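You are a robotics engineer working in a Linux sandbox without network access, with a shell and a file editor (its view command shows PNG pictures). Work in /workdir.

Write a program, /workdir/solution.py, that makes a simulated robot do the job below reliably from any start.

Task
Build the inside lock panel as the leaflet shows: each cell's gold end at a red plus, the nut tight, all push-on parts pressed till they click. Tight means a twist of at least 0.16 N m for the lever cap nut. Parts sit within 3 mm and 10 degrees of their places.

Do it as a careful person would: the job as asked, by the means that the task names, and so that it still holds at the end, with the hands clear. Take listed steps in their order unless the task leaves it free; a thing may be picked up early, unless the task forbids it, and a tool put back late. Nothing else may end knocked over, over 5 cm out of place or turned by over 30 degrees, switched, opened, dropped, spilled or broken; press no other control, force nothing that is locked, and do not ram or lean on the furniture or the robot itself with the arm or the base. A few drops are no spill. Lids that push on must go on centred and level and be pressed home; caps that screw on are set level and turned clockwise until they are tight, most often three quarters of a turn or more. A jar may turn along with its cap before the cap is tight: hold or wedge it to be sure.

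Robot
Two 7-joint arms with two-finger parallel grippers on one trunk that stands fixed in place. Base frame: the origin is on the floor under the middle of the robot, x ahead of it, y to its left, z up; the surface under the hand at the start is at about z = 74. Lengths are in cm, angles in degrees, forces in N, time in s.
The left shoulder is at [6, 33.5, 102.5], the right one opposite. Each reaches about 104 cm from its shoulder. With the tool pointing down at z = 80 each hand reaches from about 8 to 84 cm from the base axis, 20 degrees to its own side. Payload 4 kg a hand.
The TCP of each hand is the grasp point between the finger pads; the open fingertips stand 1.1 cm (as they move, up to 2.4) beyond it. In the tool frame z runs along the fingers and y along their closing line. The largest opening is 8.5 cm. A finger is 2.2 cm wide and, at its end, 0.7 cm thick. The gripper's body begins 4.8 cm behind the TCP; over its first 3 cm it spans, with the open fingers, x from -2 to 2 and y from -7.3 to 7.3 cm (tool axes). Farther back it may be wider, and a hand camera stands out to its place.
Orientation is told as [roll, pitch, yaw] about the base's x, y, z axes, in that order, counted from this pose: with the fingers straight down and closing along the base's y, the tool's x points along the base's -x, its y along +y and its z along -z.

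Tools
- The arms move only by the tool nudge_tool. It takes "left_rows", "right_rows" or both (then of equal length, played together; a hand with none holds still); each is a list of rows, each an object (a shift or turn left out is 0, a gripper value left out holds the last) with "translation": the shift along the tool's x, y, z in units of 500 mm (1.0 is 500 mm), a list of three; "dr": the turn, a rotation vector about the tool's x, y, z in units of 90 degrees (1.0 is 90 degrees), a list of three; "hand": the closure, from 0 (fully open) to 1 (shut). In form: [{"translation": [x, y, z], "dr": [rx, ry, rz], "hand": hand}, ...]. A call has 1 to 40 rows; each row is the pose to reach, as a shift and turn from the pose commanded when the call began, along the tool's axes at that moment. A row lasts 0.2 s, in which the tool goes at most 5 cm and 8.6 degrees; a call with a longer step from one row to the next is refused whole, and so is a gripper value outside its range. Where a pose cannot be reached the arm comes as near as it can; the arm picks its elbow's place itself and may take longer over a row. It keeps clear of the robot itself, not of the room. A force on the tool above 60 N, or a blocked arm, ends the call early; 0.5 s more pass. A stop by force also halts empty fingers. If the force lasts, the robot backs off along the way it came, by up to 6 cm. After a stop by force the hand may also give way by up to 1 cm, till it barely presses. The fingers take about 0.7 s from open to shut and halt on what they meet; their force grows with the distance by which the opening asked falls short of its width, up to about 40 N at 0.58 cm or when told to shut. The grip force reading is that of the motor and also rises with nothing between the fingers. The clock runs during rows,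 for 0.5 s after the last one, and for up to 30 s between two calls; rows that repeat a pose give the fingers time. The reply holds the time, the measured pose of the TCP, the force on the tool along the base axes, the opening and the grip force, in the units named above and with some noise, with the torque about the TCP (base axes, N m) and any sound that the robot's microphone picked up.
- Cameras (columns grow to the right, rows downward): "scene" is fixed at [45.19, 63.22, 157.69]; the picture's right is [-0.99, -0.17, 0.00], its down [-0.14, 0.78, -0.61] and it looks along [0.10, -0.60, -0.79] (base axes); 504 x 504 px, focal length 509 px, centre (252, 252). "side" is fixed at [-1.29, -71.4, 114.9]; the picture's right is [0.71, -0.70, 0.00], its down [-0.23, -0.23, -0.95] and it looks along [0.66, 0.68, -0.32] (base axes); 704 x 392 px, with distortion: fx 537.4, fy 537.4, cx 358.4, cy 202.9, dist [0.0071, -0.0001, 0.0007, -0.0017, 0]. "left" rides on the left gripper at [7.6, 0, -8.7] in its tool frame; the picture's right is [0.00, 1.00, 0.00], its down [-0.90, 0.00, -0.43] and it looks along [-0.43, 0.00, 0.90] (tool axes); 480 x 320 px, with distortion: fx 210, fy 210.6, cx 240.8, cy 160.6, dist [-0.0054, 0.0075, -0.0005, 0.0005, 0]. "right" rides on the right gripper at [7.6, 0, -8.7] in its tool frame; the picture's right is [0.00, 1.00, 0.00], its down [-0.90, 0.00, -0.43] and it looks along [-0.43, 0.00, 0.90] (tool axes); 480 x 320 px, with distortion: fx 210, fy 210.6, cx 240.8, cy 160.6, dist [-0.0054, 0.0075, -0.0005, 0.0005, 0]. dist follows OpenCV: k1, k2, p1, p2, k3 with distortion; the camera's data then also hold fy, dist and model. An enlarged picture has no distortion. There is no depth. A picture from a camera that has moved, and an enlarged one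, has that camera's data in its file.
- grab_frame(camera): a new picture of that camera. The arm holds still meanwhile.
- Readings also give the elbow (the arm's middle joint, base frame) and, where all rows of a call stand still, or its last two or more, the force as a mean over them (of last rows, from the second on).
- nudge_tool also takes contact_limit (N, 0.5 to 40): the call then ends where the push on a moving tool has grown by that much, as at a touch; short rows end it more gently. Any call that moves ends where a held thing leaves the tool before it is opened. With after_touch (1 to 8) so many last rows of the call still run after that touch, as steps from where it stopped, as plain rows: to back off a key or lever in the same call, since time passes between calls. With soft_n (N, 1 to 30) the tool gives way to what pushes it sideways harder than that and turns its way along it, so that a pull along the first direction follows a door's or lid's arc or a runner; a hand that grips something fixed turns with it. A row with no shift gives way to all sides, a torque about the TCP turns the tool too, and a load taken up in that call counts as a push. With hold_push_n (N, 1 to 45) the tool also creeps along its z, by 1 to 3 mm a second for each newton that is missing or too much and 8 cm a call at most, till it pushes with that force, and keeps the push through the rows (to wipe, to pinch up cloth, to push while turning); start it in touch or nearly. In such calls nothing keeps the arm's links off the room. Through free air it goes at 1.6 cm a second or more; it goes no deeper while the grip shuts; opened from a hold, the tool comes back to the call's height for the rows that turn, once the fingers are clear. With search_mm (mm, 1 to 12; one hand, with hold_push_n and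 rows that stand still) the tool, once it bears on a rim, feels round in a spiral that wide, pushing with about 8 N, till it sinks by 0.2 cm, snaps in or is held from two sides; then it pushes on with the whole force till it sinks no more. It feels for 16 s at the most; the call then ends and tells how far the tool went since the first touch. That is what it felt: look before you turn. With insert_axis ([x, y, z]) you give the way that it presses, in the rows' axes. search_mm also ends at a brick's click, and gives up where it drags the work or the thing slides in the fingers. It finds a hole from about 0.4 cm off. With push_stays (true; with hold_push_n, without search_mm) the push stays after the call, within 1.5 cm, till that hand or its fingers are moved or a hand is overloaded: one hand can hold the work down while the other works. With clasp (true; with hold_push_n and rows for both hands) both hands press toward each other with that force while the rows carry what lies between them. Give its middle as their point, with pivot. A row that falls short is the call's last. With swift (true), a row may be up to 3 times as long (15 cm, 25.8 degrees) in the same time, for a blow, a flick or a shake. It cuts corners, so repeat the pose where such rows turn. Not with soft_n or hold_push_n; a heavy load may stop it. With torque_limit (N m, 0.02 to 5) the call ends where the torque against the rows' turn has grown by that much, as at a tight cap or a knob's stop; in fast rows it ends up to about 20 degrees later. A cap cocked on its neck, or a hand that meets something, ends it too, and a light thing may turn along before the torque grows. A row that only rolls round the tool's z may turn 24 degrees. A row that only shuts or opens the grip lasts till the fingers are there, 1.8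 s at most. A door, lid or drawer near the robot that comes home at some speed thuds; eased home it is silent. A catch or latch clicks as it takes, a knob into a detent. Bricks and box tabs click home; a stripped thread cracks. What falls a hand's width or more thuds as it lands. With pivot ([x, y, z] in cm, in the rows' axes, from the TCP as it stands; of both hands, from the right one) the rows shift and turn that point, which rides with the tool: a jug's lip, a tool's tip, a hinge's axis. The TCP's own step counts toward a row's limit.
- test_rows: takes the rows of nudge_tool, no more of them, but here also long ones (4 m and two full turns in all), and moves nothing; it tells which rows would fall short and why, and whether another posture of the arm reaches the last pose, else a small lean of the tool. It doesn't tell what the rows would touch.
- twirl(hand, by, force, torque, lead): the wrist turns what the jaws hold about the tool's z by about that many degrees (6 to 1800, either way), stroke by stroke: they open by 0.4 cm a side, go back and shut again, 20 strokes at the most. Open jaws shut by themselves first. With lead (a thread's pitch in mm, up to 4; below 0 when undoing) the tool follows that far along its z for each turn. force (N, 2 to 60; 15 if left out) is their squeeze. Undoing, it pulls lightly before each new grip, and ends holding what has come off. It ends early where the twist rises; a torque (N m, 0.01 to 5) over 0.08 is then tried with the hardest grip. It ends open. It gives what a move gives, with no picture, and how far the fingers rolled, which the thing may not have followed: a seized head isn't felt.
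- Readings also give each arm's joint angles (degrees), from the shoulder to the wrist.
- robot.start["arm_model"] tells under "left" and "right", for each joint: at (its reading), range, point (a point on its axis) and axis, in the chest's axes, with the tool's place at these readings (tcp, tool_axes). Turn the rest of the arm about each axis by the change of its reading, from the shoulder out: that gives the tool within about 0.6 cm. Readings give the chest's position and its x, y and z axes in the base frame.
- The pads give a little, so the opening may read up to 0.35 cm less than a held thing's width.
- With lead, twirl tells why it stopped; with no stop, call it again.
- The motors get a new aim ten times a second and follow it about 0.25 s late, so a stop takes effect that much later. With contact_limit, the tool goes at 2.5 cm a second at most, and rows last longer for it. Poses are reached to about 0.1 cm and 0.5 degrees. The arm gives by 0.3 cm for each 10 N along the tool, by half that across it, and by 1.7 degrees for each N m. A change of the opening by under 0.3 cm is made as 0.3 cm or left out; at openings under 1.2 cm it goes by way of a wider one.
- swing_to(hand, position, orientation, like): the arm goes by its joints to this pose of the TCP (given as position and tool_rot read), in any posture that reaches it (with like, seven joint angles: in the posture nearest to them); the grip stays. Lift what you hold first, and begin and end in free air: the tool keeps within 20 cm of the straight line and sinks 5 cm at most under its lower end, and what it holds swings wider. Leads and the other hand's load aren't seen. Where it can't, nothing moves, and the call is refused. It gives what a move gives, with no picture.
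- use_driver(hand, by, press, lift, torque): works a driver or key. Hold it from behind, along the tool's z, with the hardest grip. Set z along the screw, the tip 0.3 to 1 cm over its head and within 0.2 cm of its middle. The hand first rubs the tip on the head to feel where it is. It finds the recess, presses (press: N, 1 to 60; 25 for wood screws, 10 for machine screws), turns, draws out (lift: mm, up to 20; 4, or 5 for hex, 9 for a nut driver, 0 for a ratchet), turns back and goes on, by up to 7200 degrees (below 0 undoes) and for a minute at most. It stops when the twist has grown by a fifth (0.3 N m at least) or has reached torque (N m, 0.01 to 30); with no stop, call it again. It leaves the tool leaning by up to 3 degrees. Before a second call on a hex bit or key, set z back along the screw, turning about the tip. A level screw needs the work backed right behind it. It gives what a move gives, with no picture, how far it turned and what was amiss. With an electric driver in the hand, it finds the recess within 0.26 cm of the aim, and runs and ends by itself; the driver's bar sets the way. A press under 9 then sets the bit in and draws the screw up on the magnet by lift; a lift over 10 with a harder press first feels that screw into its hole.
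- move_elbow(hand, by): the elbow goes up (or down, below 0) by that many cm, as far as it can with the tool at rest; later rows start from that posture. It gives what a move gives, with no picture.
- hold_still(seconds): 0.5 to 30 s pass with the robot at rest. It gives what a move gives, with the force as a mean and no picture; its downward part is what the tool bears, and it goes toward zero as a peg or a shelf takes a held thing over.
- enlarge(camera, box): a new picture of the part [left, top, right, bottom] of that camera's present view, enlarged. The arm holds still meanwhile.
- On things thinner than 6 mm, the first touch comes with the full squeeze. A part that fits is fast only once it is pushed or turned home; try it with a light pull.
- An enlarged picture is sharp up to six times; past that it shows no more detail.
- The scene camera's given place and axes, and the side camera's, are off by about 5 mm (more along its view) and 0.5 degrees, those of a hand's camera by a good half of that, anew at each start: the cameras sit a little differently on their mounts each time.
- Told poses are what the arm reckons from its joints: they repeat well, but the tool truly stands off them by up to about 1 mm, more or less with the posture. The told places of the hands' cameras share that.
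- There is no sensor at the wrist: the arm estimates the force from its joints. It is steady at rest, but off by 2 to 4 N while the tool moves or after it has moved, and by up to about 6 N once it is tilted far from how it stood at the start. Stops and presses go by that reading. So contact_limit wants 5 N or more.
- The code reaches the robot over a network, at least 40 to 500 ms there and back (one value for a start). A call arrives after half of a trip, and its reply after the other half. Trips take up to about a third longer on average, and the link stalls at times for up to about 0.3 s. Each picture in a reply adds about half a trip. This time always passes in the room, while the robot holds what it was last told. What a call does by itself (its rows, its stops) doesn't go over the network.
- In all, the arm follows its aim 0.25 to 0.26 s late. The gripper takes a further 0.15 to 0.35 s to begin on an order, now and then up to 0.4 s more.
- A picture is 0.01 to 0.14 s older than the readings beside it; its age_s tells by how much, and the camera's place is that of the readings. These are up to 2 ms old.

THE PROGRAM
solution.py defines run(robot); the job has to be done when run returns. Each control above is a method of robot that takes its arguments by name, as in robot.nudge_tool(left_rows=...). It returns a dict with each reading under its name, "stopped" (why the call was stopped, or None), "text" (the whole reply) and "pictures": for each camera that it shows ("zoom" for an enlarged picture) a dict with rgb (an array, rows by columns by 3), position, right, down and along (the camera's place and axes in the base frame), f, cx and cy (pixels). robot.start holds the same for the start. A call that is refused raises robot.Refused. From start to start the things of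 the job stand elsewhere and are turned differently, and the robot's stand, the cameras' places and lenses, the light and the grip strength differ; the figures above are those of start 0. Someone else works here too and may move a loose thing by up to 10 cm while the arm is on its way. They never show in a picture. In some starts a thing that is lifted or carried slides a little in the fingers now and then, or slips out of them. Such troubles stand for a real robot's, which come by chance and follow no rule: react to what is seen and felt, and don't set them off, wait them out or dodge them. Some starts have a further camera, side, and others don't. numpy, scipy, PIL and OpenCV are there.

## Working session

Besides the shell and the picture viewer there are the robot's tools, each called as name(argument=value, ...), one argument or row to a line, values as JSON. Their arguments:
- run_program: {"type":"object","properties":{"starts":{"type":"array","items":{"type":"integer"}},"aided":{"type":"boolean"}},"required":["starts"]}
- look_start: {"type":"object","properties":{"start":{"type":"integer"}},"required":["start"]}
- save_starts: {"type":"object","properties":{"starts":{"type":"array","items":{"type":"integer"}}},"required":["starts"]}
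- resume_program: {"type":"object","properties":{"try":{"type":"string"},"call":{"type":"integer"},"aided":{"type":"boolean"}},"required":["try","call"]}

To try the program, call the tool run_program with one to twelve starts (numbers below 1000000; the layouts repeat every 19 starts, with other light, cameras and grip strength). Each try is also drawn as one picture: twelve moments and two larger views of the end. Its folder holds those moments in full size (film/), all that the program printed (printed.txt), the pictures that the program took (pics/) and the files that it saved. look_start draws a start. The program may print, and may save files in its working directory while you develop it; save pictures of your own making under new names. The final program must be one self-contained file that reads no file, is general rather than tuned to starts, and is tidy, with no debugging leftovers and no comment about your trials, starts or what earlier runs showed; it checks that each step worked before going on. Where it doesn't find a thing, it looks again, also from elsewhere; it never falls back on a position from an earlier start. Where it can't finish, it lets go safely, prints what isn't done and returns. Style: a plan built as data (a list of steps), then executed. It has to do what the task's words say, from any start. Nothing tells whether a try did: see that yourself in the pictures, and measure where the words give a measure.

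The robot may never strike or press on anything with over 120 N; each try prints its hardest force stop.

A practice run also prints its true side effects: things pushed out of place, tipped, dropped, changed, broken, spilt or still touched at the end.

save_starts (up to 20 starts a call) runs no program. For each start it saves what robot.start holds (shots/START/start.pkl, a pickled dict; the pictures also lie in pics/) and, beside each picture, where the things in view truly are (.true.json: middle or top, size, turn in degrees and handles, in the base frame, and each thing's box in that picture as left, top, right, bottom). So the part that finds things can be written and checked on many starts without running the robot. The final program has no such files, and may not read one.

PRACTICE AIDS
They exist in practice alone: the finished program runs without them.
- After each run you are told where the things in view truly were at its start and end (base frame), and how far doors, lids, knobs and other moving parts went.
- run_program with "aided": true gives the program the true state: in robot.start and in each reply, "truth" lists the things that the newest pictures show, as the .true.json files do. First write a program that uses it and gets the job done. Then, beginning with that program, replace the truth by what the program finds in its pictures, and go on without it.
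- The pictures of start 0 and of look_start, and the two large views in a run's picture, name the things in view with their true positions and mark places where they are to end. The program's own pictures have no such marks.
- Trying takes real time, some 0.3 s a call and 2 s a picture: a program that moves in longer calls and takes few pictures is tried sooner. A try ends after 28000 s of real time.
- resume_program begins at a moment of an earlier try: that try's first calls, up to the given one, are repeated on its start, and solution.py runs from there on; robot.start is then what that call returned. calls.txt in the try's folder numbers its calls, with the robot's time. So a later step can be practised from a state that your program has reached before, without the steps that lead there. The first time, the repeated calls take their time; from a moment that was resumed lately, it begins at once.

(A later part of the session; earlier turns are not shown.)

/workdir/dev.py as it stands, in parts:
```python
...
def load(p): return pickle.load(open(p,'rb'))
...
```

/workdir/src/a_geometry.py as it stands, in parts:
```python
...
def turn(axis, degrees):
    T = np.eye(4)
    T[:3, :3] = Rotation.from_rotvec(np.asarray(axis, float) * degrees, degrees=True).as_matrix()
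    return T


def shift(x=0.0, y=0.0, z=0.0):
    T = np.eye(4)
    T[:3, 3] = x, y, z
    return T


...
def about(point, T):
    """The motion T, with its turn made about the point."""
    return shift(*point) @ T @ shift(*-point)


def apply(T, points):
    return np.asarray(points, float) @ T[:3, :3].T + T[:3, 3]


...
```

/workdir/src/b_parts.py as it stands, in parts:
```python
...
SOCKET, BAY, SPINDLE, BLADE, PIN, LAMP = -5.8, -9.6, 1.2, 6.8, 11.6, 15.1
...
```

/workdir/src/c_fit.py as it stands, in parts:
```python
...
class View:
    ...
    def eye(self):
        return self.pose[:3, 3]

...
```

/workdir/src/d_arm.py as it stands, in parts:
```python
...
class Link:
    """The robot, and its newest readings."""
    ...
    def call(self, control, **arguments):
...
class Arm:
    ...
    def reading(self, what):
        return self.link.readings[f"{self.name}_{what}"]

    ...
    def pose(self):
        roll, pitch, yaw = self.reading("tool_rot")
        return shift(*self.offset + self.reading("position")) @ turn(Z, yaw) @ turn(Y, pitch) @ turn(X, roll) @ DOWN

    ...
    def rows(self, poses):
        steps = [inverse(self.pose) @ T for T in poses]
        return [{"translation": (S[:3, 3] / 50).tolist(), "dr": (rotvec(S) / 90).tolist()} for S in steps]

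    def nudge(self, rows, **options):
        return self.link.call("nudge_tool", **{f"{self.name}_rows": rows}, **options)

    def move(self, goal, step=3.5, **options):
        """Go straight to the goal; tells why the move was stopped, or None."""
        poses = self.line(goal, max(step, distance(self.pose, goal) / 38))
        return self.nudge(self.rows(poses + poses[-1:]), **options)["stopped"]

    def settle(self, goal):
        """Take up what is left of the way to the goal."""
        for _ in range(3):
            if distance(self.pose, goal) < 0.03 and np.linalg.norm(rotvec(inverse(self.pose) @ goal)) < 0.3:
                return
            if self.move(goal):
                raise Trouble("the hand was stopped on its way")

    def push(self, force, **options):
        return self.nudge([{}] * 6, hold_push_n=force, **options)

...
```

```bash
cd /workdir && cat dev.py harness.py | head -120; grep -B12 "SCREW" runs/019_start11/log.txt | cut -c1-220; ls runs/019_start11 runs/019_start11/film; head -5 runs/019_start11/calls.txt
```

```text
import pickle,glob,os,time,sys
for _f in sorted(glob.glob('/workdir/src/[a-z]_*.py')): exec(compile(open(_f).read(),_f,'exec'))
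def mkview(d,mount=np.eye(4)):
    t=d['told']; pic=dict(position=t[:3,3],right=t[:3,0],down=t[:3,1],along=t[:3,2],f=d['f'],cx=d['centre'][0]+.5,cy=d['centre'][1]+.5,rgb=d['rgb'])
    v=View(pic,mount,[(d['tool'],*b) for b in finger_boxes(d['opening'])]); v.d=d; return v
def load(p): return pickle.load(open(p,'rb'))
def grid(ims,cols,out='view/m.png',sc=1.0):
    h=max(m.shape[0] for m in ims); w=max(m.shape[1] for m in ims); rows=(len(ims)+cols-1)//cols
    W=np.zeros((rows*h,cols*w,3),np.uint8)
    for i,m in enumerate(ims): W[(i//cols)*h:(i//cols)*h+m.shape[0],(i%cols)*w:(i%cols)*w+m.shape[1]]=m if m.ndim==3 else m[...,None]
    cv2.imwrite(out,cv2.resize(W,None,fx=sc,fy=sc,interpolation=cv2.INTER_AREA) if sc!=1 else W)
def bgr(v): return np.ascontiguousarray(v.rgb.astype(np.uint8)[:,:,::-1])
def label(im,t): cv2.putText(im,str(t),(3,14),0,0.5,(0,255,255),1,cv2.LINE_AA); return im
def draw(view,shape,T,im=None):
    im=bgr(view) if im is None else im
    p,f,n,w,o=match_edges(shape,T,view,3.0); uv=view.project(apply(T,p))
    for q,ww,oo in zip(uv,w,o): cv2.circle(im,tuple(np.round(q*8).astype(int)),7,(0,255,0) if ww>.2 and abs(oo)<1.5 else (0,0,255),-1,cv2.LINE_AA,3)
    return im
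import pickle
NAMES={'large trim ring':LARGE_RING,'medium trim ring':MEDIUM_RING,'small trim ring':SMALL_RING,'paddle lever':LEVER,'battery cell':CELL,'lever cap nut':NUT,'turn piece':TURN_PIECE,'privacy button':BUTTON,'lamp lens':LENS,'radio module':MODULE,'cell bay cover':COVER}
ROUND=(LARGE_RING,MEDIUM_RING,SMALL_RING,NUT,LENS,BUTTON)
np.set_printoptions(precision=2,suppress=True,linewidth=200)
def truth_pose(t):
    k=NAMES[t['name']]; c=t['centre']; y=t['yaw']; B=shift(c[0],c[1],74)
    if k is MODULE: return shift(c[0],c[1],74.5)@turn(Z,y+90)@turn(X,-90)@shift(z=-1.4)
    if k is CELL: return shift(c[0],c[1],74.71 if c[2]<74.75 else c[2])@turn(Z,y+90)
    if k is LEVER: return B@turn(Z,y+90)@shift(x=4.35)
    return B@turn(Z,y+(-90 if k is COVER else 90))
def v6(T): return np.r_[T[:3,3],rotvec(T)]
class H:
    def __init__(s,robot):
        for n in('left','right'):
            if n not in robot.start['pictures']: robot.start['pictures'][n]=robot.grab_frame(camera=n)['pictures'][n]
        s.link=Link(robot); s.L,s.R=Arm(s.link,'left'),Arm(s.link,'right'); s.views=[]; s.truth={}; s.note(); s.logf=open('log.txt','w')
        call=s.link.call
        def logged(control,**a):
            r=call(control,**a); s.note()
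            extra=[l for l in r['text'].splitlines() if not l.startswith(('time_s','left_','right_','chest','stops so far')) and 'joints allow' not in l]
            s.extra=[l.split(': the force on the tool changed')[0][:300] for l in extra if control!='enlarge']
            if s.extra: print(r.get('time_s'),control,s.extra,file=s.logf,flush=True)
            return r
        s.link.call=logged
    def note(s):
        for t in s.link.readings.get('truth',[]): s.truth[t['name'],tuple(np.round(t['centre']))]=t
    def keep(s,tag,arm,v,**kw):
        s.views.append(dict(tag=tag,arm=arm.name,told=v.told,f=v.f,centre=v.centre,rgb=v.rgb.astype(np.uint8),tool=arm.pose,opening=arm.opening,mount=arm.mount,**kw)); return v
    def save(s): pickle.dump(dict(views=s.views,panel={a.name:getattr(a,'panel',None) for a in(s.L,s.R)}),open('data.pkl','wb'))
    def park(s,a):
        if distance(a.pose,shift(32,a.side*52,104))>1: s.travel(a,tool_pose((32,a.side*52,104),a.side*110))
    def travel(s,a,T):
        if distance(a.pose,T)<14 and np.linalg.norm(rotvec(inverse(a.pose)@T))<50 and min(a.pose[2,3],T[2,3])>84: a.move(T); return
        if a.pose[2,3]<89: a.move(shift(z=90-a.pose[2,3])@a.pose)
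        a.swing(shift(z=max(0,89-T[2,3]))@T)
        if T[2,3]<89: a.move(T)
    def settle(s,a,T):
        for i in range(3):
            if distance(a.pose,T)<0.025 and np.linalg.norm(rotvec(inverse(a.pose)@T))<0.3: break
            a.move(T)
    def use(s,a):
        s.park(s.L if a is s.R else s.R)
        if hasattr(a,'panel'): return
        pan=np.array(next(t for t in s.truth.values() if t['name'].startswith('inside'))['centre']); pan[2]=74; vs=[]
        for y,yaw,side in ((-9,90,0),(9,90,22),(9,180,0),(-9,180,-22),(-9,270,0),(9,270,22)):
            t=pan+(0,y,3); T=next(a.viewpoints(t,24,[a.side*(yaw+k) for k in(0,-15,15)],np.cross(Z,a.outward(t))*side*a.side),None)
            if T is not None: s.travel(a,T); vs.append(s.keep('calib',a,a.look([t+(x,y,0) for x in(-4,4) for y in(-7,7)],0.2)))
        a.panel,a.mount=calibrate(panel_shape([-1,1,-1,1]),shift(*pan),vs)
        print(a.name,v6(inverse(shift(*pan))@a.panel),v6(a.mount))
    def find(s,kind,n=0):
        return [truth_pose(t) for t in s.truth.values() if NAMES.get(t['name']) is kind][n]
    def grasps(s,kind):
        return [shift(z=kind.tips)@turn(Z,kind.across+y)@DOWN@shift(z=-tip_length(kind.width)) for y in (range(0,360,30) if kind in ROUND else (0,180))]
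    def measure(s,a,kind,P,tag='part'):
        v=s.keep(tag,a,a.look(apply(P,np.vstack(kind.shape.solids+kind.shape.marks)),1.2),kind=kind.name)
        P=refine(kind.shape,search(kind.shape,[P],v,0.8)[0],[v],(.3,.3,0,0,0,0 if kind in ROUND else 4)); s.views[-1]['P']=P
        return P,agreement(kind.shape,P,[v])
    def pick(s,a,kind,P,G=None,seats=None,room=1.2):
        P=shift(z=a.panel[2,3]-74)@P; G0=G
        for attempt in range(3):
            G=G0 if G0 is not None else max(s.grasps(kind),key=lambda G:min(a.ease(P@G),max(a.ease(S@G) for S in seats) if seats else 1)-abs(a.posture(P@G)[1][6])/900)
            a.grip(min(8.5,kind.width+room)); s.travel(a,shift(z=8)@P@G)
            P,ag=s.measure(a,kind,P); T=P@G
            if ag>0.5:
                a.move(shift(z=2.6)@T); s.settle(a,shift(z=2.6)@T); st=a.move(T,0.4,contact_limit=7)
                Q,ag2=s.measure(a,kind,P,'low')
                if ag2>0.5: break
            print('gone',ag); s.travel(a,shift(z=16)@T); a.picture([0,0,480,320])
            ts=[t for t in s.link.readings['truth'] if NAMES.get(t['name']) is kind]; P=shift(z=a.panel[2,3]-74)@min(map(truth_pose,ts),key=lambda Q:distance(P,Q))
        a.grip(0); held=inverse(a.pose)@Q
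        print(kind.name,'ag',round(ag,2),round(ag2,2),(Q-P)[:3,3],'stop',st,'open',a.opening,'at',v6(inverse(T)@a.pose)[:3])
        a.move(shift(z=6)@a.pose)
        return s.inhand(a,kind,held)
    def inhand(s,a,kind,held):
        P=a.pose@held
        v=s.keep('hand',a,a.look(apply(P,np.vstack(kind.shape.solids+kind.shape.marks)),0.7),kind=kind.name)
        F=a.pose@shift(*held[:3,3]); seed=search(kind.shape,[P],v,0.5,(F[:3,0],F[:3,1]))
        Q=refine(kind.shape,P,[v],(.3,.3,.05,.5,2,0 if kind in ROUND else 3),F,seed); s.views[-1]['P']=Q
        Q2=refine(kind.shape,Q,[v],(.3,.3,.5,.5,2,0 if kind in ROUND else 3),F)
        print('   hand',v6(inverse(F)@Q@inverse(P)@F),'free',v6(inverse(F)@Q2@inverse(P)@F)[:3],'y',round((inverse(a.pose)@Q)[1,3],2),'ag',round(agreement(kind.shape,Q,[v]),2))
        return inverse(a.pose)@Q
    def z(s,a,held): return round((inverse(a.panel)@a.pose@held)[2,3],2)
    def say(s,what,a,held): print('   ',what,'z',s.z(a,held),'F',a.reading('force'),s.extra or '')
    def push(s,a,n,rows=6,**o): return a.nudge([{}]*rows,hold_push_n=n,**o)
    def lower(s,a,kind,held,S,clear=1.8):
        S=a.panel@S
        if kind in ROUND: S=max((S@turn(Z,y) for y in range(0,360,15)),key=lambda S:-abs(a.posture(S@inverse(held))[1][6]))
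        s.travel(a,shift(z=5)@S@inverse(held)); held=s.inhand(a,kind,held); T=S@inverse(held)
        a.move(shift(z=clear)@T,1,contact_limit=8); s.settle(a,shift(z=clear)@T)
        a.move(T,0.15,contact_limit=6); s.say('lowered',a,held); return held,T
    def press(s,a,S,opening,top,forces=(10,20,30,42)):
        tip=shift(z=tip_length(opening)); a.move(shift(z=top+1.5)@a.pose); a.grip(opening)
        T=tool_pose(apply(a.panel@S,(0,0,top)),lean_and_yaw(a.pose)[1])@inverse(tip)
        s.settle(a,shift(z=1.3)@T); a.move(shift(z=-0.5)@T,0.15,contact_limit=6); s.say('touch',a,tip)
        for n in forces: s.push(a,n); s.say(f'push {n}',a,tip)
        a.move(shift(z=2.2)@a.pose); a.move(shift(z=-0.5)@T,0.15,contact_limit=6); s.say('touch',a,tip)
        a.move(shift(z=6)@a.pose)
    def tr(s,*names):
        print('    truth',[(t['name'][:9],t['centre'],t['tilt'],t['foot_top_z']) for t in s.link.readings['truth'] if t['name'] in names+('inside panel shell',)])
    def after(s,a,S,r=4): a.grip(8.5); s.keep('after',a,a.look(apply(a.panel@S,(0,0,0.5)),r))
    def recall(s,run):
        d=pickle.load(open(f'/workdir/runs/{run}/data.pkl','rb'))
  986.4   route left w 2.6 fits True tilt 0 cost 0.31 stop None cpu 0.1
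  986.4   PICK #564
  990.2       confirm #567 [-0.01 -0.07  0.  ] 0.68
  996.7     #571 nudge l {'contact_limit': 7} tip [11.38 20.83  0.39] F [2.4, -1.0, 1.9] w 3.68 
  996.7       confirm #572 [-0.01  0.1   0.  ] 0.8
 1000.2       inspect #575 [ 0.08 -0.07  0.01 -0.02  0.31 -0.  ] free [-0.05  0.17 -1.07] ag 0.79 y -0.07
 1000.2   picked w 2.56
 1000.2   INSERT #575
 1006.1       inspect #578 [-0.32 -0.06  0.02  0.19 -0.87 -0.  ] free [-0.43  0.15 -1.98] ag 0.89 y -0.13
 1006.1       align #579 [ 0.01 -0.04 -0.11] n 16 ag 0.52
 1008.8     #580 nudge l {'contact_limit': 8} tip [-0.07  0.88  9.04] F [0.7, -1.5, 1.2] w 2.56 
 1014.9     #584 nudge l {'contact_limit': 6} tip [-0.12  0.92  7.73] F [-0.6, -2.0, 3.3] w 2.56 
 1014.9   SCREW #584
runs/019_start11:
calls.txt
data.pkl
film
film.png
log.txt
pics
printed.txt
solution.py

runs/019_start11/film:
00_0s.png
01_55s.png
02_95s.png
03_153s.png
04_216s.png
05_305s.png
06_423s.png
07_586s.png
08_808s.png
09_946s.png
10_1109s.png
11_1271s.png
1 1.1 s nudge_tool
2 2.2 s nudge_tool
3 5.2 s swing_to
4 10.9 s swing_to
5 11.2 s enlarge
```

```bash
cd /workdir && cat vw.py; cat > nut0.py <<'E'
exec(open('dev.py').read())
np.set_printoptions(precision=2,suppress=True,linewidth=200)
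import re
for r in ['018_start0','018_start1','018_start2','018_start4','019_start3','019_start5','019_start7','019_start8','019_start10','019_start11']:
    d=load(f'runs/{r}/data.pkl'); vs=d['views']
    i=[k for k,v in enumerate(vs) if v['tag']=='inspect' and v.get('kind')=='lever cap nut']
    for k in i:
        v=vs[k]; tr={t['name']:t for t in v['truth']}
        n=tr.get('lever cap nut')
        print(r,v['n'],'P',v['P'][:3,3],'true',n and (n['centre'],n.get('tilt')), 'tool',v['tool'][:3,3])
    v=vs[i[-1]+1]; tr={t['name']:t for t in v['truth']}
    print('    align',v['n'],apply(v['panel'],(0,SPINDLE,0)),[(k,t['centre'],t['yaw']) for k,t in tr.items() if k in('inside panel shell','large trim ring','paddle lever')])
E
./py nut0.py
```

```text
# usage: vw.py run:n,n,... [run:n...]   (n = call number, or a tag)
from dev import *
K={k.name:k for k in list(globals().values()) if isinstance(k,Kind)}
ims=[]; sc=0.7
for arg in sys.argv[1:]:
    if ':' not in arg: sc=float(arg); continue
    run,sel=arg.split(':'); sel=sel.split(','); d=load(f'runs/{run}/data.pkl')
    for v in d['views']:
        if str(v['n']) in sel or v['tag'] in sel:
            w=mkview(v,v['mount'])
            if 'panel' in v:
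                w.blockers=v['blockers']; S=Shape(marks=v['marks']); im=draw(w,S,v['panel'])
            else: im=draw(w,K[v['kind']].shape,v['P']) if 'P' in v else bgr(w)
            ims.append(label(im,f"{run[4:]} {v['n']} {v['tag']}"))
grid(ims,4 if sc>0.55 else 6,sc=sc)
018_start0 681 P [52.29 12.05 76.85] true ([52.4, 12.0, 77.7], 0) tool [52.26 11.96 79.55]
018_start0 684 P [64.    1.43 84.94] true ([64.1, 1.3, 85.8], 1) tool [63.85  1.18 87.65]
    align 685 [63.82  1.12 73.9 ] [('large trim ring', [63.9, 1.1, 77.9], 1.0), ('paddle lever', [59.5, 1.2, 79.4], -90.0), ('inside panel shell', [63.9, -0.1, 78.1], -90.0)]
018_start1 566 P [81.75 26.47 76.99] true ([81.8, 26.5, 77.7], 0) tool [81.12 26.39 79.83]
018_start1 570 P [ 45.54 -14.26  76.93] true ([45.5, -14.2, 77.7], 0) tool [ 45.04 -14.    79.82]
018_start1 587 P [ 45.6  -14.11  76.94] true ([45.7, -14.1, 77.7], 0) tool [ 45.54 -14.2   79.72]
018_start1 590 P [59.   -3.85 85.09] true ([59.0, -3.8, 85.9], 0) tool [58.92 -3.88 87.88]
    align 591 [59.09 -3.77 73.97] [('large trim ring', [59.1, -3.7, 77.9], -152.0), ('paddle lever', [54.7, -3.7, 79.4], -90.0), ('inside panel shell', [59.1, -4.9, 78.1], -90.0)]
018_start2 609 P [72.45  6.06 76.96] true ([72.3, 6.3, 77.7], 0) tool [71.9   6.15 79.68]
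018_start2 613 P [ 45.51 -19.06  76.9 ] true ([45.4, -18.9, 77.7], 0) tool [ 45.2  -18.68  79.64]
018_start2 629 P [ 45.42 -19.12  76.95] true ([45.4, -19.0, 77.7], 0) tool [ 45.56 -19.06  79.69]
018_start2 632 P [59.17 -9.1  85.08] true ([59.1, -8.9, 85.8], 1) tool [59.14 -8.79 87.81]
    align 633 [59.1  -8.92 73.97] [('large trim ring', [59.0, -8.7, 77.9], 174.0), ('paddle lever', [54.6, -8.7, 79.4], -90.0), ('inside panel shell', [59.0, -9.9, 78.1], -90.0)]
018_start4 636 P [46.34 18.44 77.09] true ([46.3, 18.5, 77.7], 0) tool [46.44 18.64 79.87]
018_start4 639 P [54.23 -3.75 84.98] true ([54.2, -3.8, 85.6], 2) tool [54.34 -3.78 87.78]
    align 640 [54.05 -3.77 73.93] [('large trim ring', [54.0, -3.8, 77.9], -47.0), ('paddle lever', [49.7, -3.9, 79.4], -90.0), ('inside panel shell', [54.0, -5.1, 78.1], -90.0)]
019_start3 604 P [59.15 28.12 76.89] true ([59.1, 28.2, 77.7], 1) tool [59.07 28.16 79.58]
019_start3 607 P [59.03  6.25 84.98] true ([59.0, 6.2, 85.8], 2) tool [59.05  6.12 87.68]
    align 608 [59.16  6.01 73.92] [('large trim ring', [59.1, 6.1, 77.9], -52.0), ('paddle lever', [54.7, 6.1, 79.4], -90.0), ('inside panel shell', [59.1, 4.9, 78.1], -90.0)]
019_start5 644 P [47.88 21.91 76.96] true ([47.8, 21.8, 77.7], 0) tool [47.89 21.99 79.65]
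019_start5 647 P [59.06  1.32 84.93] true ([59.1, 1.2, 85.6], 2) tool [59.06  1.18 87.63]
    align 648 [59.02  1.23 73.82] [('large trim ring', [59.2, 1.1, 77.9], 72.0), ('paddle lever', [54.7, 1.1, 79.4], -90.0), ('inside panel shell', [59.1, -0.1, 78.1], -90.0)]
019_start7 709 P [56.19 24.4  76.89] true ([56.3, 24.3, 77.7], 0) tool [56.13 24.21 79.61]
019_start7 712 P [53.9   1.28 84.99] true ([53.9, 1.1, 85.8], 1) tool [53.74  1.1  87.72]
    align 713 [53.97  1.13 73.91] [('large trim ring', [54.0, 1.1, 77.9], 148.0), ('paddle lever', [49.7, 1.1, 79.4], -90.0), ('inside panel shell', [54.0, -0.1, 78.1], -90.0)]
019_start8 592 P [57.99 25.29 76.93] true ([58.1, 25.5, 77.7], 0) tool [58.06 25.21 79.62]
019_start8 596 P [48.99  6.29 85.  ] true ([48.9, 6.3, 85.8], 0) tool [48.89  6.07 87.7 ]
    align 597 [49.    6.03 73.93] [('large trim ring', [48.9, 6.1, 77.9], 77.0), ('paddle lever', [44.6, 6.1, 79.4], -90.0), ('inside panel shell', [49.0, 4.9, 78.1], -90.0)]
019_start10 661 P [63.55 -6.91 76.81] true ([63.6, -6.8, 77.6], 0) tool [63.67 -6.9  79.45]
019_start10 664 P [53.94 -8.72 84.96] true ([54.0, -8.6, 85.8], 0) tool [54.08 -8.68 87.61]
    align 665 [54.07 -8.82 73.9 ] [('large trim ring', [54.0, -8.7, 77.9], -14.0), ('paddle lever', [49.6, -8.7, 79.4], -90.0), ('inside panel shell', [54.0, -9.9, 78.1], -90.0)]
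019_start11 575 P [70.35 11.01 77.01] true ([70.4, 10.9, 77.7], 0) tool [70.28 10.94 79.71]
019_start11 578 P [58.94 -8.38 85.01] true ([59.0, -8.6, 85.8], 0) tool [58.81 -8.67 87.73]
    align 579 [58.9  -8.75 74.  ] [('large trim ring', [59.0, -8.8, 77.9], -28.0), ('paddle lever', [54.6, -8.8, 79.4], -90.0), ('inside panel shell', [58.9, -10.0, 78.1], -90.0)]
```

```bash
cd /workdir && ./py vw.py 019_start11:575,578,579 019_start7:709,712,713 0.9
```

```text
(no output)
```

View /workdir/view/m.png

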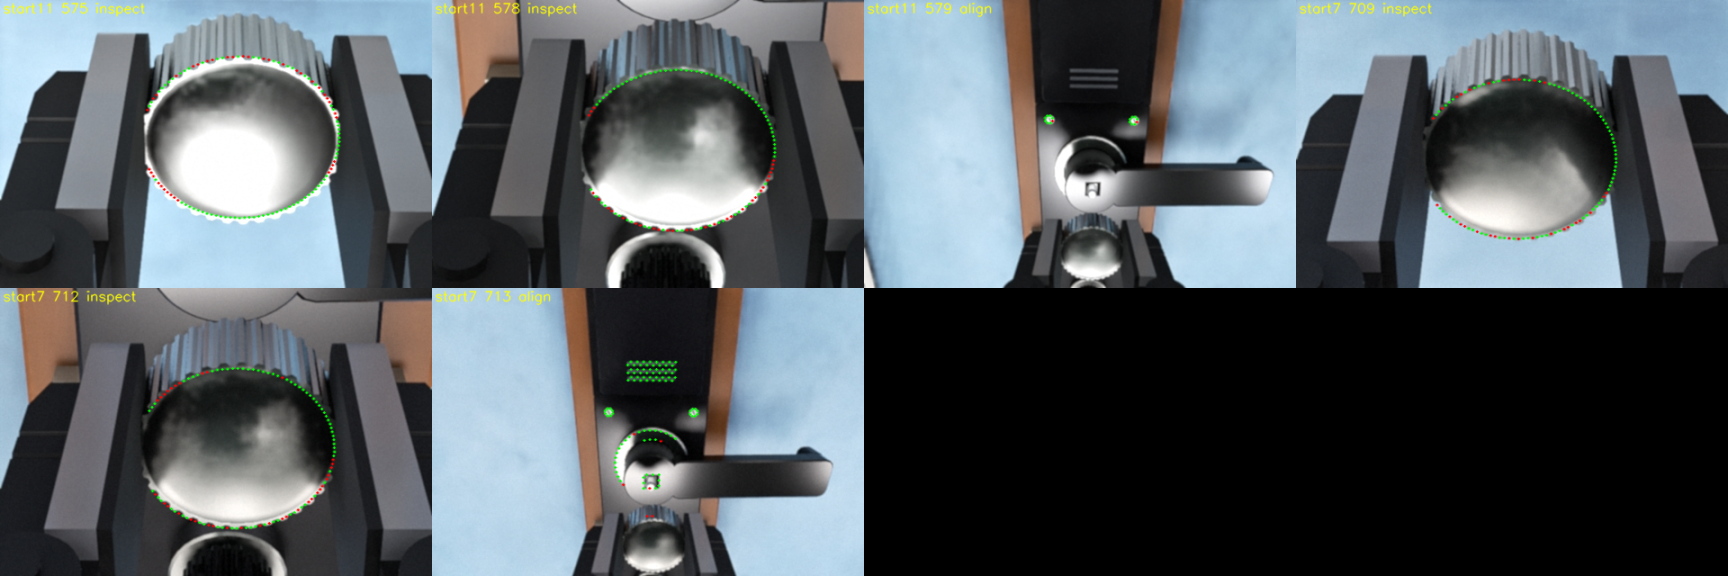

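```bash
cd /workdir && cat > exp.py <<'E'

np.set_printoptions(precision=2, suppress=True, linewidth=200)
def run(robot):
    link=Link(robot); a=Arm.__new__(Arm); a.link=link; a.name='left'; a.offset=np.zeros(3); a.mount=np.eye(4)
    T0=a.pose; print(T0[:3,3])
    def probe(dx,dy):
        a.move(shift(dx,dy,-0.8)@T0); a.settle(shift(dx,dy,-0.8)@T0)
        a.move(shift(dx,dy,-2.0)@T0,0.1,contact_limit=5); a.push(5)
        z=(a.pose-T0)[:3,3]; f=a.reading('force')
        a.move(shift(z=0.5)@a.pose,0.2,contact_limit=8)
        return z,f,round(a.pose[2,3]-T0[2,3],2)
    for dy in (-0.4,-0.2,-0.1,0,0.1,0.2,0.3,0.4,0.6): print(0,dy,*probe(0,dy))
    for dx in (-0.4,-0.2,-0.1,0.1,0.2,0.4): print(dx,0.15,*probe(dx,0.15))
    for dx,dy in ((0,-0.2),(0,-0.1),(0,0),(0,0.1),(0,0.2),(0,0.3),(0,0.4),(0,0.5)):
        S=shift(dx,dy,-0.8)@T0; a.move(S); a.settle(S); a.move(shift(dx,dy,-2.0)@T0,0.1,contact_limit=5); a.push(5)
        c=a.pose[:3,3]+(0.16,0.05,0); z0=a.pose[2,3]
        r=a.nudge(a.rows([about(c,turn(Z,-k*7.5))@a.pose for k in range(1,13)]),hold_push_n=5); z1=a.pose[2,3]
        st=a.move(shift(z=0.5)@a.pose,0.1,contact_limit=6)
        print('turn',dx,dy,round(z1-z0,3),round(a.pose[2,3]-z1,2),a.reading('force'),st and st[:30],[l for l in r['text'].splitlines() if l.startswith('heard')])
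        if st or a.pose[2,3]-z1<0.35:
            a.push(3); a.nudge(a.rows([about(c,turn(Z,k*7.5))@a.pose for k in range(1,19)]),hold_push_n=3)
            z1=a.pose[2,3]; st=a.move(shift(z=0.5)@a.pose,0.1,contact_limit=6); print('   undo',round(a.pose[2,3]-z1,2),st and st[:30])
            if st: break
E
cat src/a_geometry.py src/b_parts.py src/c_fit.py src/d_arm.py exp.py > solution.py; sed -n 712,720p runs/019_start7/calls.txt
```

```text
712 1302.0 s enlarge
713 1302.5 s enlarge
714 1304.7 s nudge_tool
715 1305.9 s nudge_tool
716 1307.1 s nudge_tool
717 1308.3 s nudge_tool
718 1311.1 s nudge_tool
719 1313.1 s nudge_tool
720 1348.8 s twirl
```

resume_program(
  try="019_start7",
  call=717,
  aided=true,
)

```text
start 7: the program ran to its end; ended at 1669 s after 193 calls; force stops 0; side effects: lever nut is still touched; picture: runs/020_start7/film.png
truly, at the start (base frame, cm): large trim ring middle [38.8, 43.7, 74.4], turned -112.0 degrees; medium trim ring middle [50.9, 31.3, 74.4], turned 170.0 degrees; small trim ring middle [69.2, 17.9, 74.4], turned -61.0 degrees; paddle lever middle [57.2, 43.6, 75.2], turned 118.0 degrees; battery cell middle [39.2, -14.4, 74.7], turned -129.0 degrees; battery cell middle [36.5, -30.5, 75.0], turned 109.0 degrees; battery cell middle [34.6, -39.8, 74.7], turned -152.0 degrees; battery cell middle [42.8, -43.3, 75.1], turned 166.0 degrees; lever cap nut middle [56.2, 24.2, 74.7], turned -16.0 degrees; turn piece middle [66.6, 34.7, 75.0], turned -81.0 degrees; privacy button middle [38.3, 4.9, 74.8], turned -134.0 degrees; lamp lens middle [43.7, 3.4, 74.6], turned 170.0 degrees; radio module middle [69.6, -4.6, 74.5], turned 175.0 degrees; cell bay cover middle [66.7, -27.3, 74.6], turned -147.0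 degrees; inside panel shell middle [54.0, 0.0, 78.1], turned -90.0 degrees; cell rest middle [42.5, -32.8, 74.5], turned -89.0 degrees
truly, at the end (base frame, cm): large trim ring middle [53.9, 1.2, 77.9], turned 147.0 degrees; medium trim ring middle [53.9, 6.8, 77.9], turned 90.0 degrees; small trim ring middle [53.9, 11.6, 77.9], turned -105.0 degrees; paddle lever middle [49.6, 1.2, 79.4], turned -90.0 degrees; battery cell middle [54.0, -12.9, 76.6], turned -90.0 degrees; battery cell middle [54.0, -11.0, 76.6], turned 90.0 degrees; battery cell middle [54.0, -14.6, 76.6], turned 90.0 degrees; battery cell middle [54.0, -9.2, 76.6], turned -90.0 degrees; lever cap nut middle [53.5, 1.6, 82.5], turned -134.0 degrees; turn piece middle [53.9, 6.8, 79.4], turned -90.0 degrees; privacy button middle [53.9, 11.6, 79.1], turned -94.0 degrees; lamp lens middle [53.9, 15.1, 78.2], turned 110.0 degrees; radio module middle [53.9, -5.8, 76.7], turned -89.0 degrees; cell bay cover middle [53.9, -9.6, 77.9], turned -90.0 degrees; inside panel shell middle [53.9, 0.0, 78.1], turned -90.0 degrees; panel leaflet middle [87.1, 1.7, 87.3], turned -90.0 degrees
[53.83  0.97 85.23]
0 -0.4 [ 0.04 -0.44 -1.15] [-4.0, -1.1, 4.1] -0.88
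0 -0.2 [ 0.04 -0.24 -1.16] [-4.6, -1.6, 4.4] -1.07
0 -0.1 [ 0.   -0.07 -1.15] [-3.8, -0.5, 4.9] -0.94
0 0 [ 0.03  0.12 -1.28] [-2.2, 2.2, 4.3] -1.15
0 0.1 [ 0.02  0.14 -1.27] [-3.2, 0.2, 4.3] -0.96
0 0.2 [ 0.05  0.18 -1.28] [-4.0, 0.4, 4.8] -1.04
0 0.3 [ 0.    0.28 -1.27] [-2.9, 0.3, 4.5] -0.99
0 0.4 [-0.01  0.4  -1.28] [-3.0, -1.5, 5.4] -1.01
0 0.6 [-0.01  0.48 -1.31] [-1.8, -1.6, 5.0] -1.01
-0.4 0.15 [-0.4   0.13 -1.2 ] [-3.8, -0.8, 4.1] -0.92
-0.2 0.15 [-0.18  0.12 -1.22] [-3.3, -0.2, 5.0] -1.0
-0.1 0.15 [-0.05  0.07 -1.19] [-5.3, 0.1, 5.4] -0.91
0.1 0.15 [ 0.11  0.1  -1.21] [-3.3, -2.4, 4.9] -1.01
0.2 0.15 [ 0.26  0.13 -1.2 ] [-3.1, -0.7, 5.5] -1.01
0.4 0.15 [ 0.46  0.15 -1.21] [-3.5, 0.4, 4.3] -0.95
turn 0 -0.2 0.02 0.21 [-1.3, -0.2, 0.8] None []
   undo 0.34 None
turn 0 -0.1 0.03 0.08 [-2.8, -0.3, -0.4] None []
   undo 0.38 None
turn 0 0 -0.01 -0.1 [-3.9, 1.0, 1.6] stopped in row 3 (left hand):  []
   undo 0.32 None
turn 0 0.1 -0.01 0.21 [-1.6, -1.3, -0.9] None []
   undo 0.45 None
turn 0 0.2 0.0 0.29 [-1.8, -2.1, 0.3] None []
   undo 0.47 None
turn 0 0.3 0.02 0.19 [-1.4, -0.9, -2.0] None []
   undo 0.44 None
turn 0 0.4 0.01 0.22 [-2.8, -0.5, -0.7] None []
   undo 0.38 None
turn 0 0.5 -0.03 0.29 [-2.5, -1.5, -1.2] None []
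   undo 0.38 None
```

```bash
cd /workdir && cat > exp.py <<'E'

np.set_printoptions(precision=2, suppress=True, linewidth=200)
def run(robot):
    link=Link(robot); a=Arm.__new__(Arm); a.link=link; a.name='left'; a.offset=np.zeros(3); a.mount=np.eye(4)
    T0=a.pose; print(T0[:3,3],a.reading('joint angles'))
    def tr():
        r=link.call('enlarge',camera='left',box=[140,60,340,260]); return [(t['centre'],t['tilt']) for t in r['truth'] if t['name'] in('lever cap nut','large trim ring')]
    def heard(r): return [l for l in r['text'].splitlines() if l.startswith('heard')]
    print(tr())
    def pull():
        z=a.pose[2,3]; a.nudge([{'translation':[0,0,-k*0.2/50]} for k in (1,2,3,4,4,4)]); f=a.reading('force')[2]; return round(a.pose[2,3]-z,2),f
    for dx,dy in ((0,-0.3),(0,0.6),(0,-0.15),(0,0.45),(0,0),(0,0.3),(0,0.15)):
      for n in (4,12):
        S=shift(dx,dy,-0.8)@T0; a.move(S); a.settle(S); a.move(shift(dx,dy,-2.0)@T0,0.1,contact_limit=5); a.push(5)
        p0=(a.pose-T0)[:3,3]; t0=tr()
        r=a.nudge([{'dr':[0,0,k*15/90]} for k in range(1,n+1)],hold_push_n=5); p1=(a.pose-T0)[:3,3]; t1=tr()
        dz,f=pull()
        print(dx,dy,n*15,p0,p1,t0,t1[-1:],'pull',dz,f,heard(r))
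        if f<-6:
            a.push(3); a.nudge([{'dr':[0,0,-k*15/90]} for k in range(1,n+3)],hold_push_n=3)
            dz,f=pull(); print('   undo',dz,f)
            if f<-6: return
E
cat src/a_geometry.py src/b_parts.py src/c_fit.py src/d_arm.py exp.py > solution.py
```

```text
(no output)
```

resume_program(
  try="019_start7",
  call=717,
  aided=true,
)

```text
start 7: the program ran to its end; ended at 1578 s after 137 calls; force stops 1, the hardest at 119 N; side effects: lever nut is still touched; picture: runs/021_start7/film.png
truly, at the start (base frame, cm): large trim ring middle [38.8, 43.7, 74.4], turned -112.0 degrees; medium trim ring middle [50.9, 31.3, 74.4], turned 170.0 degrees; small trim ring middle [69.2, 17.9, 74.4], turned -61.0 degrees; paddle lever middle [57.2, 43.6, 75.2], turned 118.0 degrees; battery cell middle [39.2, -14.4, 74.7], turned -129.0 degrees; battery cell middle [36.5, -30.5, 75.0], turned 109.0 degrees; battery cell middle [34.6, -39.8, 74.7], turned -152.0 degrees; battery cell middle [42.8, -43.3, 75.1], turned 166.0 degrees; lever cap nut middle [56.2, 24.2, 74.7], turned -16.0 degrees; turn piece middle [66.6, 34.7, 75.0], turned -81.0 degrees; privacy button middle [38.3, 4.9, 74.8], turned -134.0 degrees; lamp lens middle [43.7, 3.4, 74.6], turned 170.0 degrees; radio module middle [69.6, -4.6, 74.5], turned 175.0 degrees; cell bay cover middle [66.7, -27.3, 74.6], turned -147.0 degrees; inside panel shell middle [54.0, 0.0, 78.1], turned -90.0 degrees; cell rest middle [42.5, -32.8, 74.5], turned -89.0 degrees
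truly, at the end (base frame, cm): large trim ring middle [53.9, 1.1, 77.9], turned 148.0 degrees; medium trim ring middle [53.8, 6.7, 77.9], turned 90.0 degrees; small trim ring middle [53.9, 11.5, 77.9], turned -100.0 degrees; paddle lever middle [49.5, 1.2, 79.4], turned -90.0 degrees; lever cap nut middle [54.0, 0.5, 83.1], turned 169.0 degrees; turn piece middle [53.9, 6.7, 79.4], turned -90.0 degrees; privacy button middle [53.9, 11.5, 79.1], turned -94.0 degrees; lamp lens middle [53.9, 15.0, 78.2], turned 110.0 degrees; cell bay cover middle [53.9, -9.7, 77.9], turned -90.0 degrees; inside panel shell middle [53.9, -0.1, 78.1], turned -90.0 degrees; panel leaflet middle [87.1, 1.7, 87.3], turned -90.0 degrees; cell rest middle [42.5, -32.8, 74.5], turned -89.0 degrees
[53.83  0.97 85.23] [32.9, 46.0, -1.4, 73.6, 1.1, 60.4, 55.8]
[([54.0, 1.1, 77.9], 0), ([53.9, 1.0, 83.3], 0)]
0 -0.3 60 [ 0.08 -0.34 -1.16] [-0.02 -0.43 -1.15] [([54.0, 1.1, 77.9], 0), ([54.0, 0.6, 82.1], 1)] [([53.9, 0.5, 82.1], 1)] pull 0.38 -0.5 []
0 -0.3 180 [ 0.09 -0.35 -1.17] [-0.96  1.3  -2.12] [([54.0, 1.1, 77.9], 0), ([54.0, 0.6, 82.1], 1)] [([53.0, 2.0, 81.8], 28)] pull 0.76 -0.1 []
0 0.6 60 [ 0.08  0.58 -1.58] [ 0.14  0.72 -1.65] [([54.0, 1.1, 77.9], 0), ([54.0, 1.8, 82.4], 32)] [([54.3, 1.8, 82.3], 32)] pull 0.6 0.6 []
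0 0.6 180 [ 0.05  0.63 -1.59] [ 0.02  0.65 -1.79] [([54.0, 1.1, 77.9], 0), ([54.0, 1.8, 82.4], 31)] [([54.1, 1.1, 83.1], 58)] pull 0.77 -0.7 []
0 -0.15 60 [-0.03 -0.2  -2.09] [-0.01 -0.26 -2.08] [([53.9, 1.1, 77.9], 0), ([53.9, 1.3, 82.7], 58)] [([54.4, 1.0, 82.7], 58)] pull 0.54 -1.3 []
0 -0.15 180 [ 0.04 -0.18 -2.06] [ 0.01 -0.18 -2.22] [([53.9, 1.1, 77.9], 0), ([53.9, 1.3, 82.7], 58)] [([54.1, 0.3, 82.6], 58)] pull 0.62 0.0 []
0 0.45 60 [ 0.03  0.39 -2.23] [ 0.03  0.44 -2.2 ] [([53.9, 1.1, 77.9], 0), ([53.9, 1.9, 82.6], 58)] [([54.4, 1.7, 82.6], 58)] pull 0.48 -0.5 []
0 0.45 180 [ 0.05  0.45 -2.21] [ 0.4   0.35 -2.12] [([53.9, 1.1, 77.9], 0), ([53.9, 2.0, 82.6], 58)] [([54.3, 0.8, 82.7], 59)] pull 0.41 0.9 []
0 0 60 [ 0.01 -0.01 -2.06] [-0.02 -0.09 -2.09] [([53.9, 1.1, 77.9], 0), ([53.9, 1.5, 82.7], 58)] [([54.4, 1.1, 82.7], 58)] pull 0.54 -0.2 []
0 0 180 [-0.06 -0.04 -2.08] [-0.02 -0.06 -2.22] [([53.9, 1.1, 77.9], 0), ([53.8, 1.5, 82.7], 58)] [([54.1, 0.5, 82.6], 58)] pull 0.54 -1.1 []
0 0.3 60 [ 0.09  0.27 -2.16] [ 0.11  0.3  -2.21] [([53.9, 1.1, 77.9], 0), ([54.0, 1.8, 82.6], 58)] [([54.5, 1.5, 82.6], 58)] pull 0.55 0.5 []
0 0.3 180 [ 0.1   0.34 -2.22] [ 0.1   0.18 -2.15] [([53.9, 1.1, 77.9], 0), ([54.0, 1.8, 82.6], 58)] [([54.1, 0.6, 82.7], 59)] pull 0.57 -0.9 []
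0 0.15 60 [ 0.07  0.1  -2.09] [-0.02  0.05 -2.07] [([53.9, 1.1, 77.9], 0), ([54.0, 1.6, 82.7], 58)] [([54.4, 1.3, 82.7], 58)] pull 0.52 -0.7 []
0 0.15 180 [ 0.03  0.09 -2.1 ] [ 0.09  0.09 -2.2 ] [([53.9, 1.1, 77.9], 0), ([53.9, 1.6, 82.7], 58)] [([54.1, 0.5, 82.6], 58)] pull 0.56 0.6 []
```

```bash
cd /workdir && cat > exp.py <<'E'

np.set_printoptions(precision=2, suppress=True, linewidth=200)
def run(robot):
    link=Link(robot); a=Arm.__new__(Arm); a.link=link; a.name='left'; a.offset=np.zeros(3); a.mount=np.eye(4)
    T0=a.pose; print(T0[:3,3],a.reading('joint angles'))
    def tr():
        r=link.call('enlarge',camera='left',box=[140,60,340,260]); return [(t['centre'],t['tilt']) for t in r['truth'] if t['name'] in('lever cap nut',)]
    def heard(r): return [l for l in r['text'].splitlines() if l.startswith('heard')]
    def pull():
        z=a.pose[2,3]; a.nudge([{'translation':[0,0,-k*0.2/50]} for k in (1,2,3,4,4,4)]); f=a.reading('force')[2]; return round(a.pose[2,3]-z,2),f
    for dx,dy in ((0,-0.15),(0,0.45),(0,0),(0,0.3),(0,0.15)):
      for n in (2,6):
        S=shift(dx,dy,-0.8)@T0; a.move(S); a.settle(S); a.move(shift(dx,dy,-2.0)@T0,0.1,contact_limit=5); a.push(5)
        p0=(a.pose-T0)[:3,3]; t0=tr()
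        r=a.nudge([{'dr':[0,0,k*15/90]} for k in range(1,n+1)]); p1=(a.pose-T0)[:3,3]; t1=tr(); j=a.reading('joint angles')[6]; f1=a.reading('force')
        dz,f=pull()
        print(dx,dy,n*15,p0,p1,t0,t1,j,f1,'pull',dz,f,heard(r))
        if f<-6:
            a.push(3); a.nudge([{'dr':[0,0,-k*15/90]} for k in range(1,n+3)])
            dz,f=pull(); print('   undo',dz,f)
            if f<-6: return
E
cat src/a_geometry.py src/b_parts.py src/c_fit.py src/d_arm.py exp.py > solution.py
```

```text
(no output)
```

resume_program(
  try="019_start7",
  call=717,
  aided=true,
)

```text
start 7: the program ran to its end; ended at 1473 s after 106 calls; force stops 0; side effects: lever nut is still touched; picture: runs/022_start7/film.png
truly, at the start (base frame, cm): large trim ring middle [38.8, 43.7, 74.4], turned -112.0 degrees; medium trim ring middle [50.9, 31.3, 74.4], turned 170.0 degrees; small trim ring middle [69.2, 17.9, 74.4], turned -61.0 degrees; paddle lever middle [57.2, 43.6, 75.2], turned 118.0 degrees; battery cell middle [39.2, -14.4, 74.7], turned -129.0 degrees; battery cell middle [36.5, -30.5, 75.0], turned 109.0 degrees; battery cell middle [34.6, -39.8, 74.7], turned -152.0 degrees; battery cell middle [42.8, -43.3, 75.1], turned 166.0 degrees; lever cap nut middle [56.2, 24.2, 74.7], turned -16.0 degrees; turn piece middle [66.6, 34.7, 75.0], turned -81.0 degrees; privacy button middle [38.3, 4.9, 74.8], turned -134.0 degrees; lamp lens middle [43.7, 3.4, 74.6], turned 170.0 degrees; radio module middle [69.6, -4.6, 74.5], turned 175.0 degrees; cell bay cover middle [66.7, -27.3, 74.6], turned -147.0 degrees; inside panel shell middle [54.0, 0.0, 78.1], turned -90.0 degrees; cell rest middle [42.5, -32.8, 74.5], turned -89.0 degrees
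truly, at the end (base frame, cm): large trim ring middle [53.9, 1.2, 77.9], turned 148.0 degrees; medium trim ring middle [54.0, 6.9, 77.9], turned 90.0 degrees; small trim ring middle [53.9, 11.6, 77.9], turned -100.0 degrees; paddle lever middle [49.6, 1.2, 79.4], turned -90.0 degrees; lever cap nut middle [53.8, 1.3, 82.5], turned -15.0 degrees; turn piece middle [53.9, 6.8, 79.4], turned -90.0 degrees; privacy button middle [53.9, 11.6, 79.1], turned -94.0 degrees; lamp lens middle [53.9, 15.1, 78.2], turned 110.0 degrees; cell bay cover middle [54.0, -9.6, 77.9], turned -90.0 degrees; inside panel shell middle [53.9, 0.0, 78.1], turned -90.0 degrees; panel leaflet middle [87.1, 1.7, 87.3], turned -90.0 degrees; cell rest middle [42.5, -32.8, 74.5], turned -89.0 degrees
[53.83  0.97 85.23] [32.9, 46.0, -1.4, 73.6, 1.1, 60.4, 55.8]
0 -0.15 30 [-0.01 -0.19 -1.16] [-0.03 -0.18 -1.15] [([53.9, 0.8, 82.1], 0)] [([53.9, 0.8, 82.1], 0)] 72.6 [-2.2, -1.0, 3.2] pull 0.53 -1.5 []
0 -0.15 90 [ 0.01 -0.2  -1.14] [-0.02 -0.29 -1.13] [([53.9, 0.8, 82.1], 1)] [([53.9, 0.7, 82.1], 1)] 112.8 [-3.5, -0.2, 6.1] pull 0.44 0.8 []
0 0.45 30 [ 0.03  0.39 -1.15] [ 0.03  0.42 -1.14] [([54.0, 1.4, 82.1], 1)] [([54.0, 1.4, 82.1], 1)] 52.2 [-2.1, -0.2, 4.9] pull 0.53 -0.6 []
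0 0.45 90 [ 0.01  0.48 -1.14] [ 0.04  0.47 -1.13] [([53.9, 1.4, 82.1], 0)] [([54.0, 1.4, 82.1], 1)] 107.9 [-2.0, -2.2, 2.7] pull 0.65 -1.9 []
0 0 30 [ 0.01 -0.05 -1.14] [-0.03 -0.09 -1.15] [([53.9, 1.0, 82.1], 0)] [([53.9, 0.9, 82.1], 1)] 46.4 [-2.0, -1.4, 4.8] pull 0.61 0.2 []
0 0 90 [ 0.01 -0.02 -1.26] [-0.12  0.17 -1.31] [([53.9, 1.2, 82.0], 0)] [([54.1, 1.1, 82.0], 0)] 104.6 [-6.1, 3.6, 6.5] pull 0.13 -7.5 []
   undo 0.63 -0.5
0 0.3 30 [-0.02  0.32 -1.19] [ 0.07  0.32 -1.17] [([53.9, 1.5, 82.1], 0)] [([54.1, 1.5, 82.1], 1)] 68.3 [-3.8, -2.0, 3.9] pull 0.46 -0.9 []
0 0.3 90 [-0.01  0.29 -1.19] [-0.02  0.26 -1.17] [([53.9, 1.5, 82.1], 0)] [([54.2, 1.2, 82.1], 1)] 114.7 [-3.8, -0.7, 4.2] pull 0.53 -1.4 []
0 0.15 30 [-0.02  0.13 -1.26] [-0.11  0.16 -1.29] [([53.9, 1.3, 82.0], 0)] [([53.9, 1.3, 82.0], 0)] 54.3 [-5.9, -0.3, 4.3] pull 0.32 -8.9 []
   undo 0.49 -0.5
0 0.15 90 [ 0.04  0.13 -1.3 ] [-0.05  0.32 -1.31] [([53.9, 1.3, 82.0], 0)] [([54.1, 1.3, 82.0], 0)] 116.1 [-3.8, 2.8, 3.9] pull 0.34 -7.9 []
   undo 0.45 -1.3
```

```bash
cd /workdir && python - <<'E'
s=open('exp.py').read()
i=s.index("    for dx,dy in")
s=s[:i]+'''    for dx,dy in ((0,-0.15),(0,0.45),(0,0.15),(0.3,0.15),(-0.2,0.35),(0,0),(0.2,-0.05),(-0.3,0.1),(0,0.2)):
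        S=shift(dx,dy,-0.6)@T0; a.move(S); a.settle(S); a.move(shift(dx,dy,-2.0)@T0,0.1,contact_limit=5); t=link.readings['time_s']
        p0=(a.pose-T0)[:3,3]
        r=a.push(8,search_mm=3); msg=[l[:200] for l in r['text'].splitlines() if not l.startswith(('time_s','left_','right_','chest','stops so'))]
        p1=(a.pose-T0)[:3,3]; f0=a.reading('force'); dt=link.readings['time_s']-t; t0=tr()
        r=a.nudge([{'dr':[0,0,k*15/90]} for k in range(1,4)]); p2=(a.pose-T0)[:3,3]; t1=tr(); f1=a.reading('force')
        dz,f=pull()
        print(dx,dy,p0,p1,f0,round(dt,1),t0,msg,'turn',p2,t1,f1,'pull',dz,f,heard(r))
        if f<-4:
            a.push(3); a.nudge([{'dr':[0,0,-k*15/90]} for k in range(1,6)])
            dz,f=pull(); print('   undo',dz,f)
            if f<-4: return
'''
open('exp.py','w').write(s)
E
cat src/a_geometry.py src/b_parts.py src/c_fit.py src/d_arm.py exp.py > solution.py
```

```text
(no output)
```

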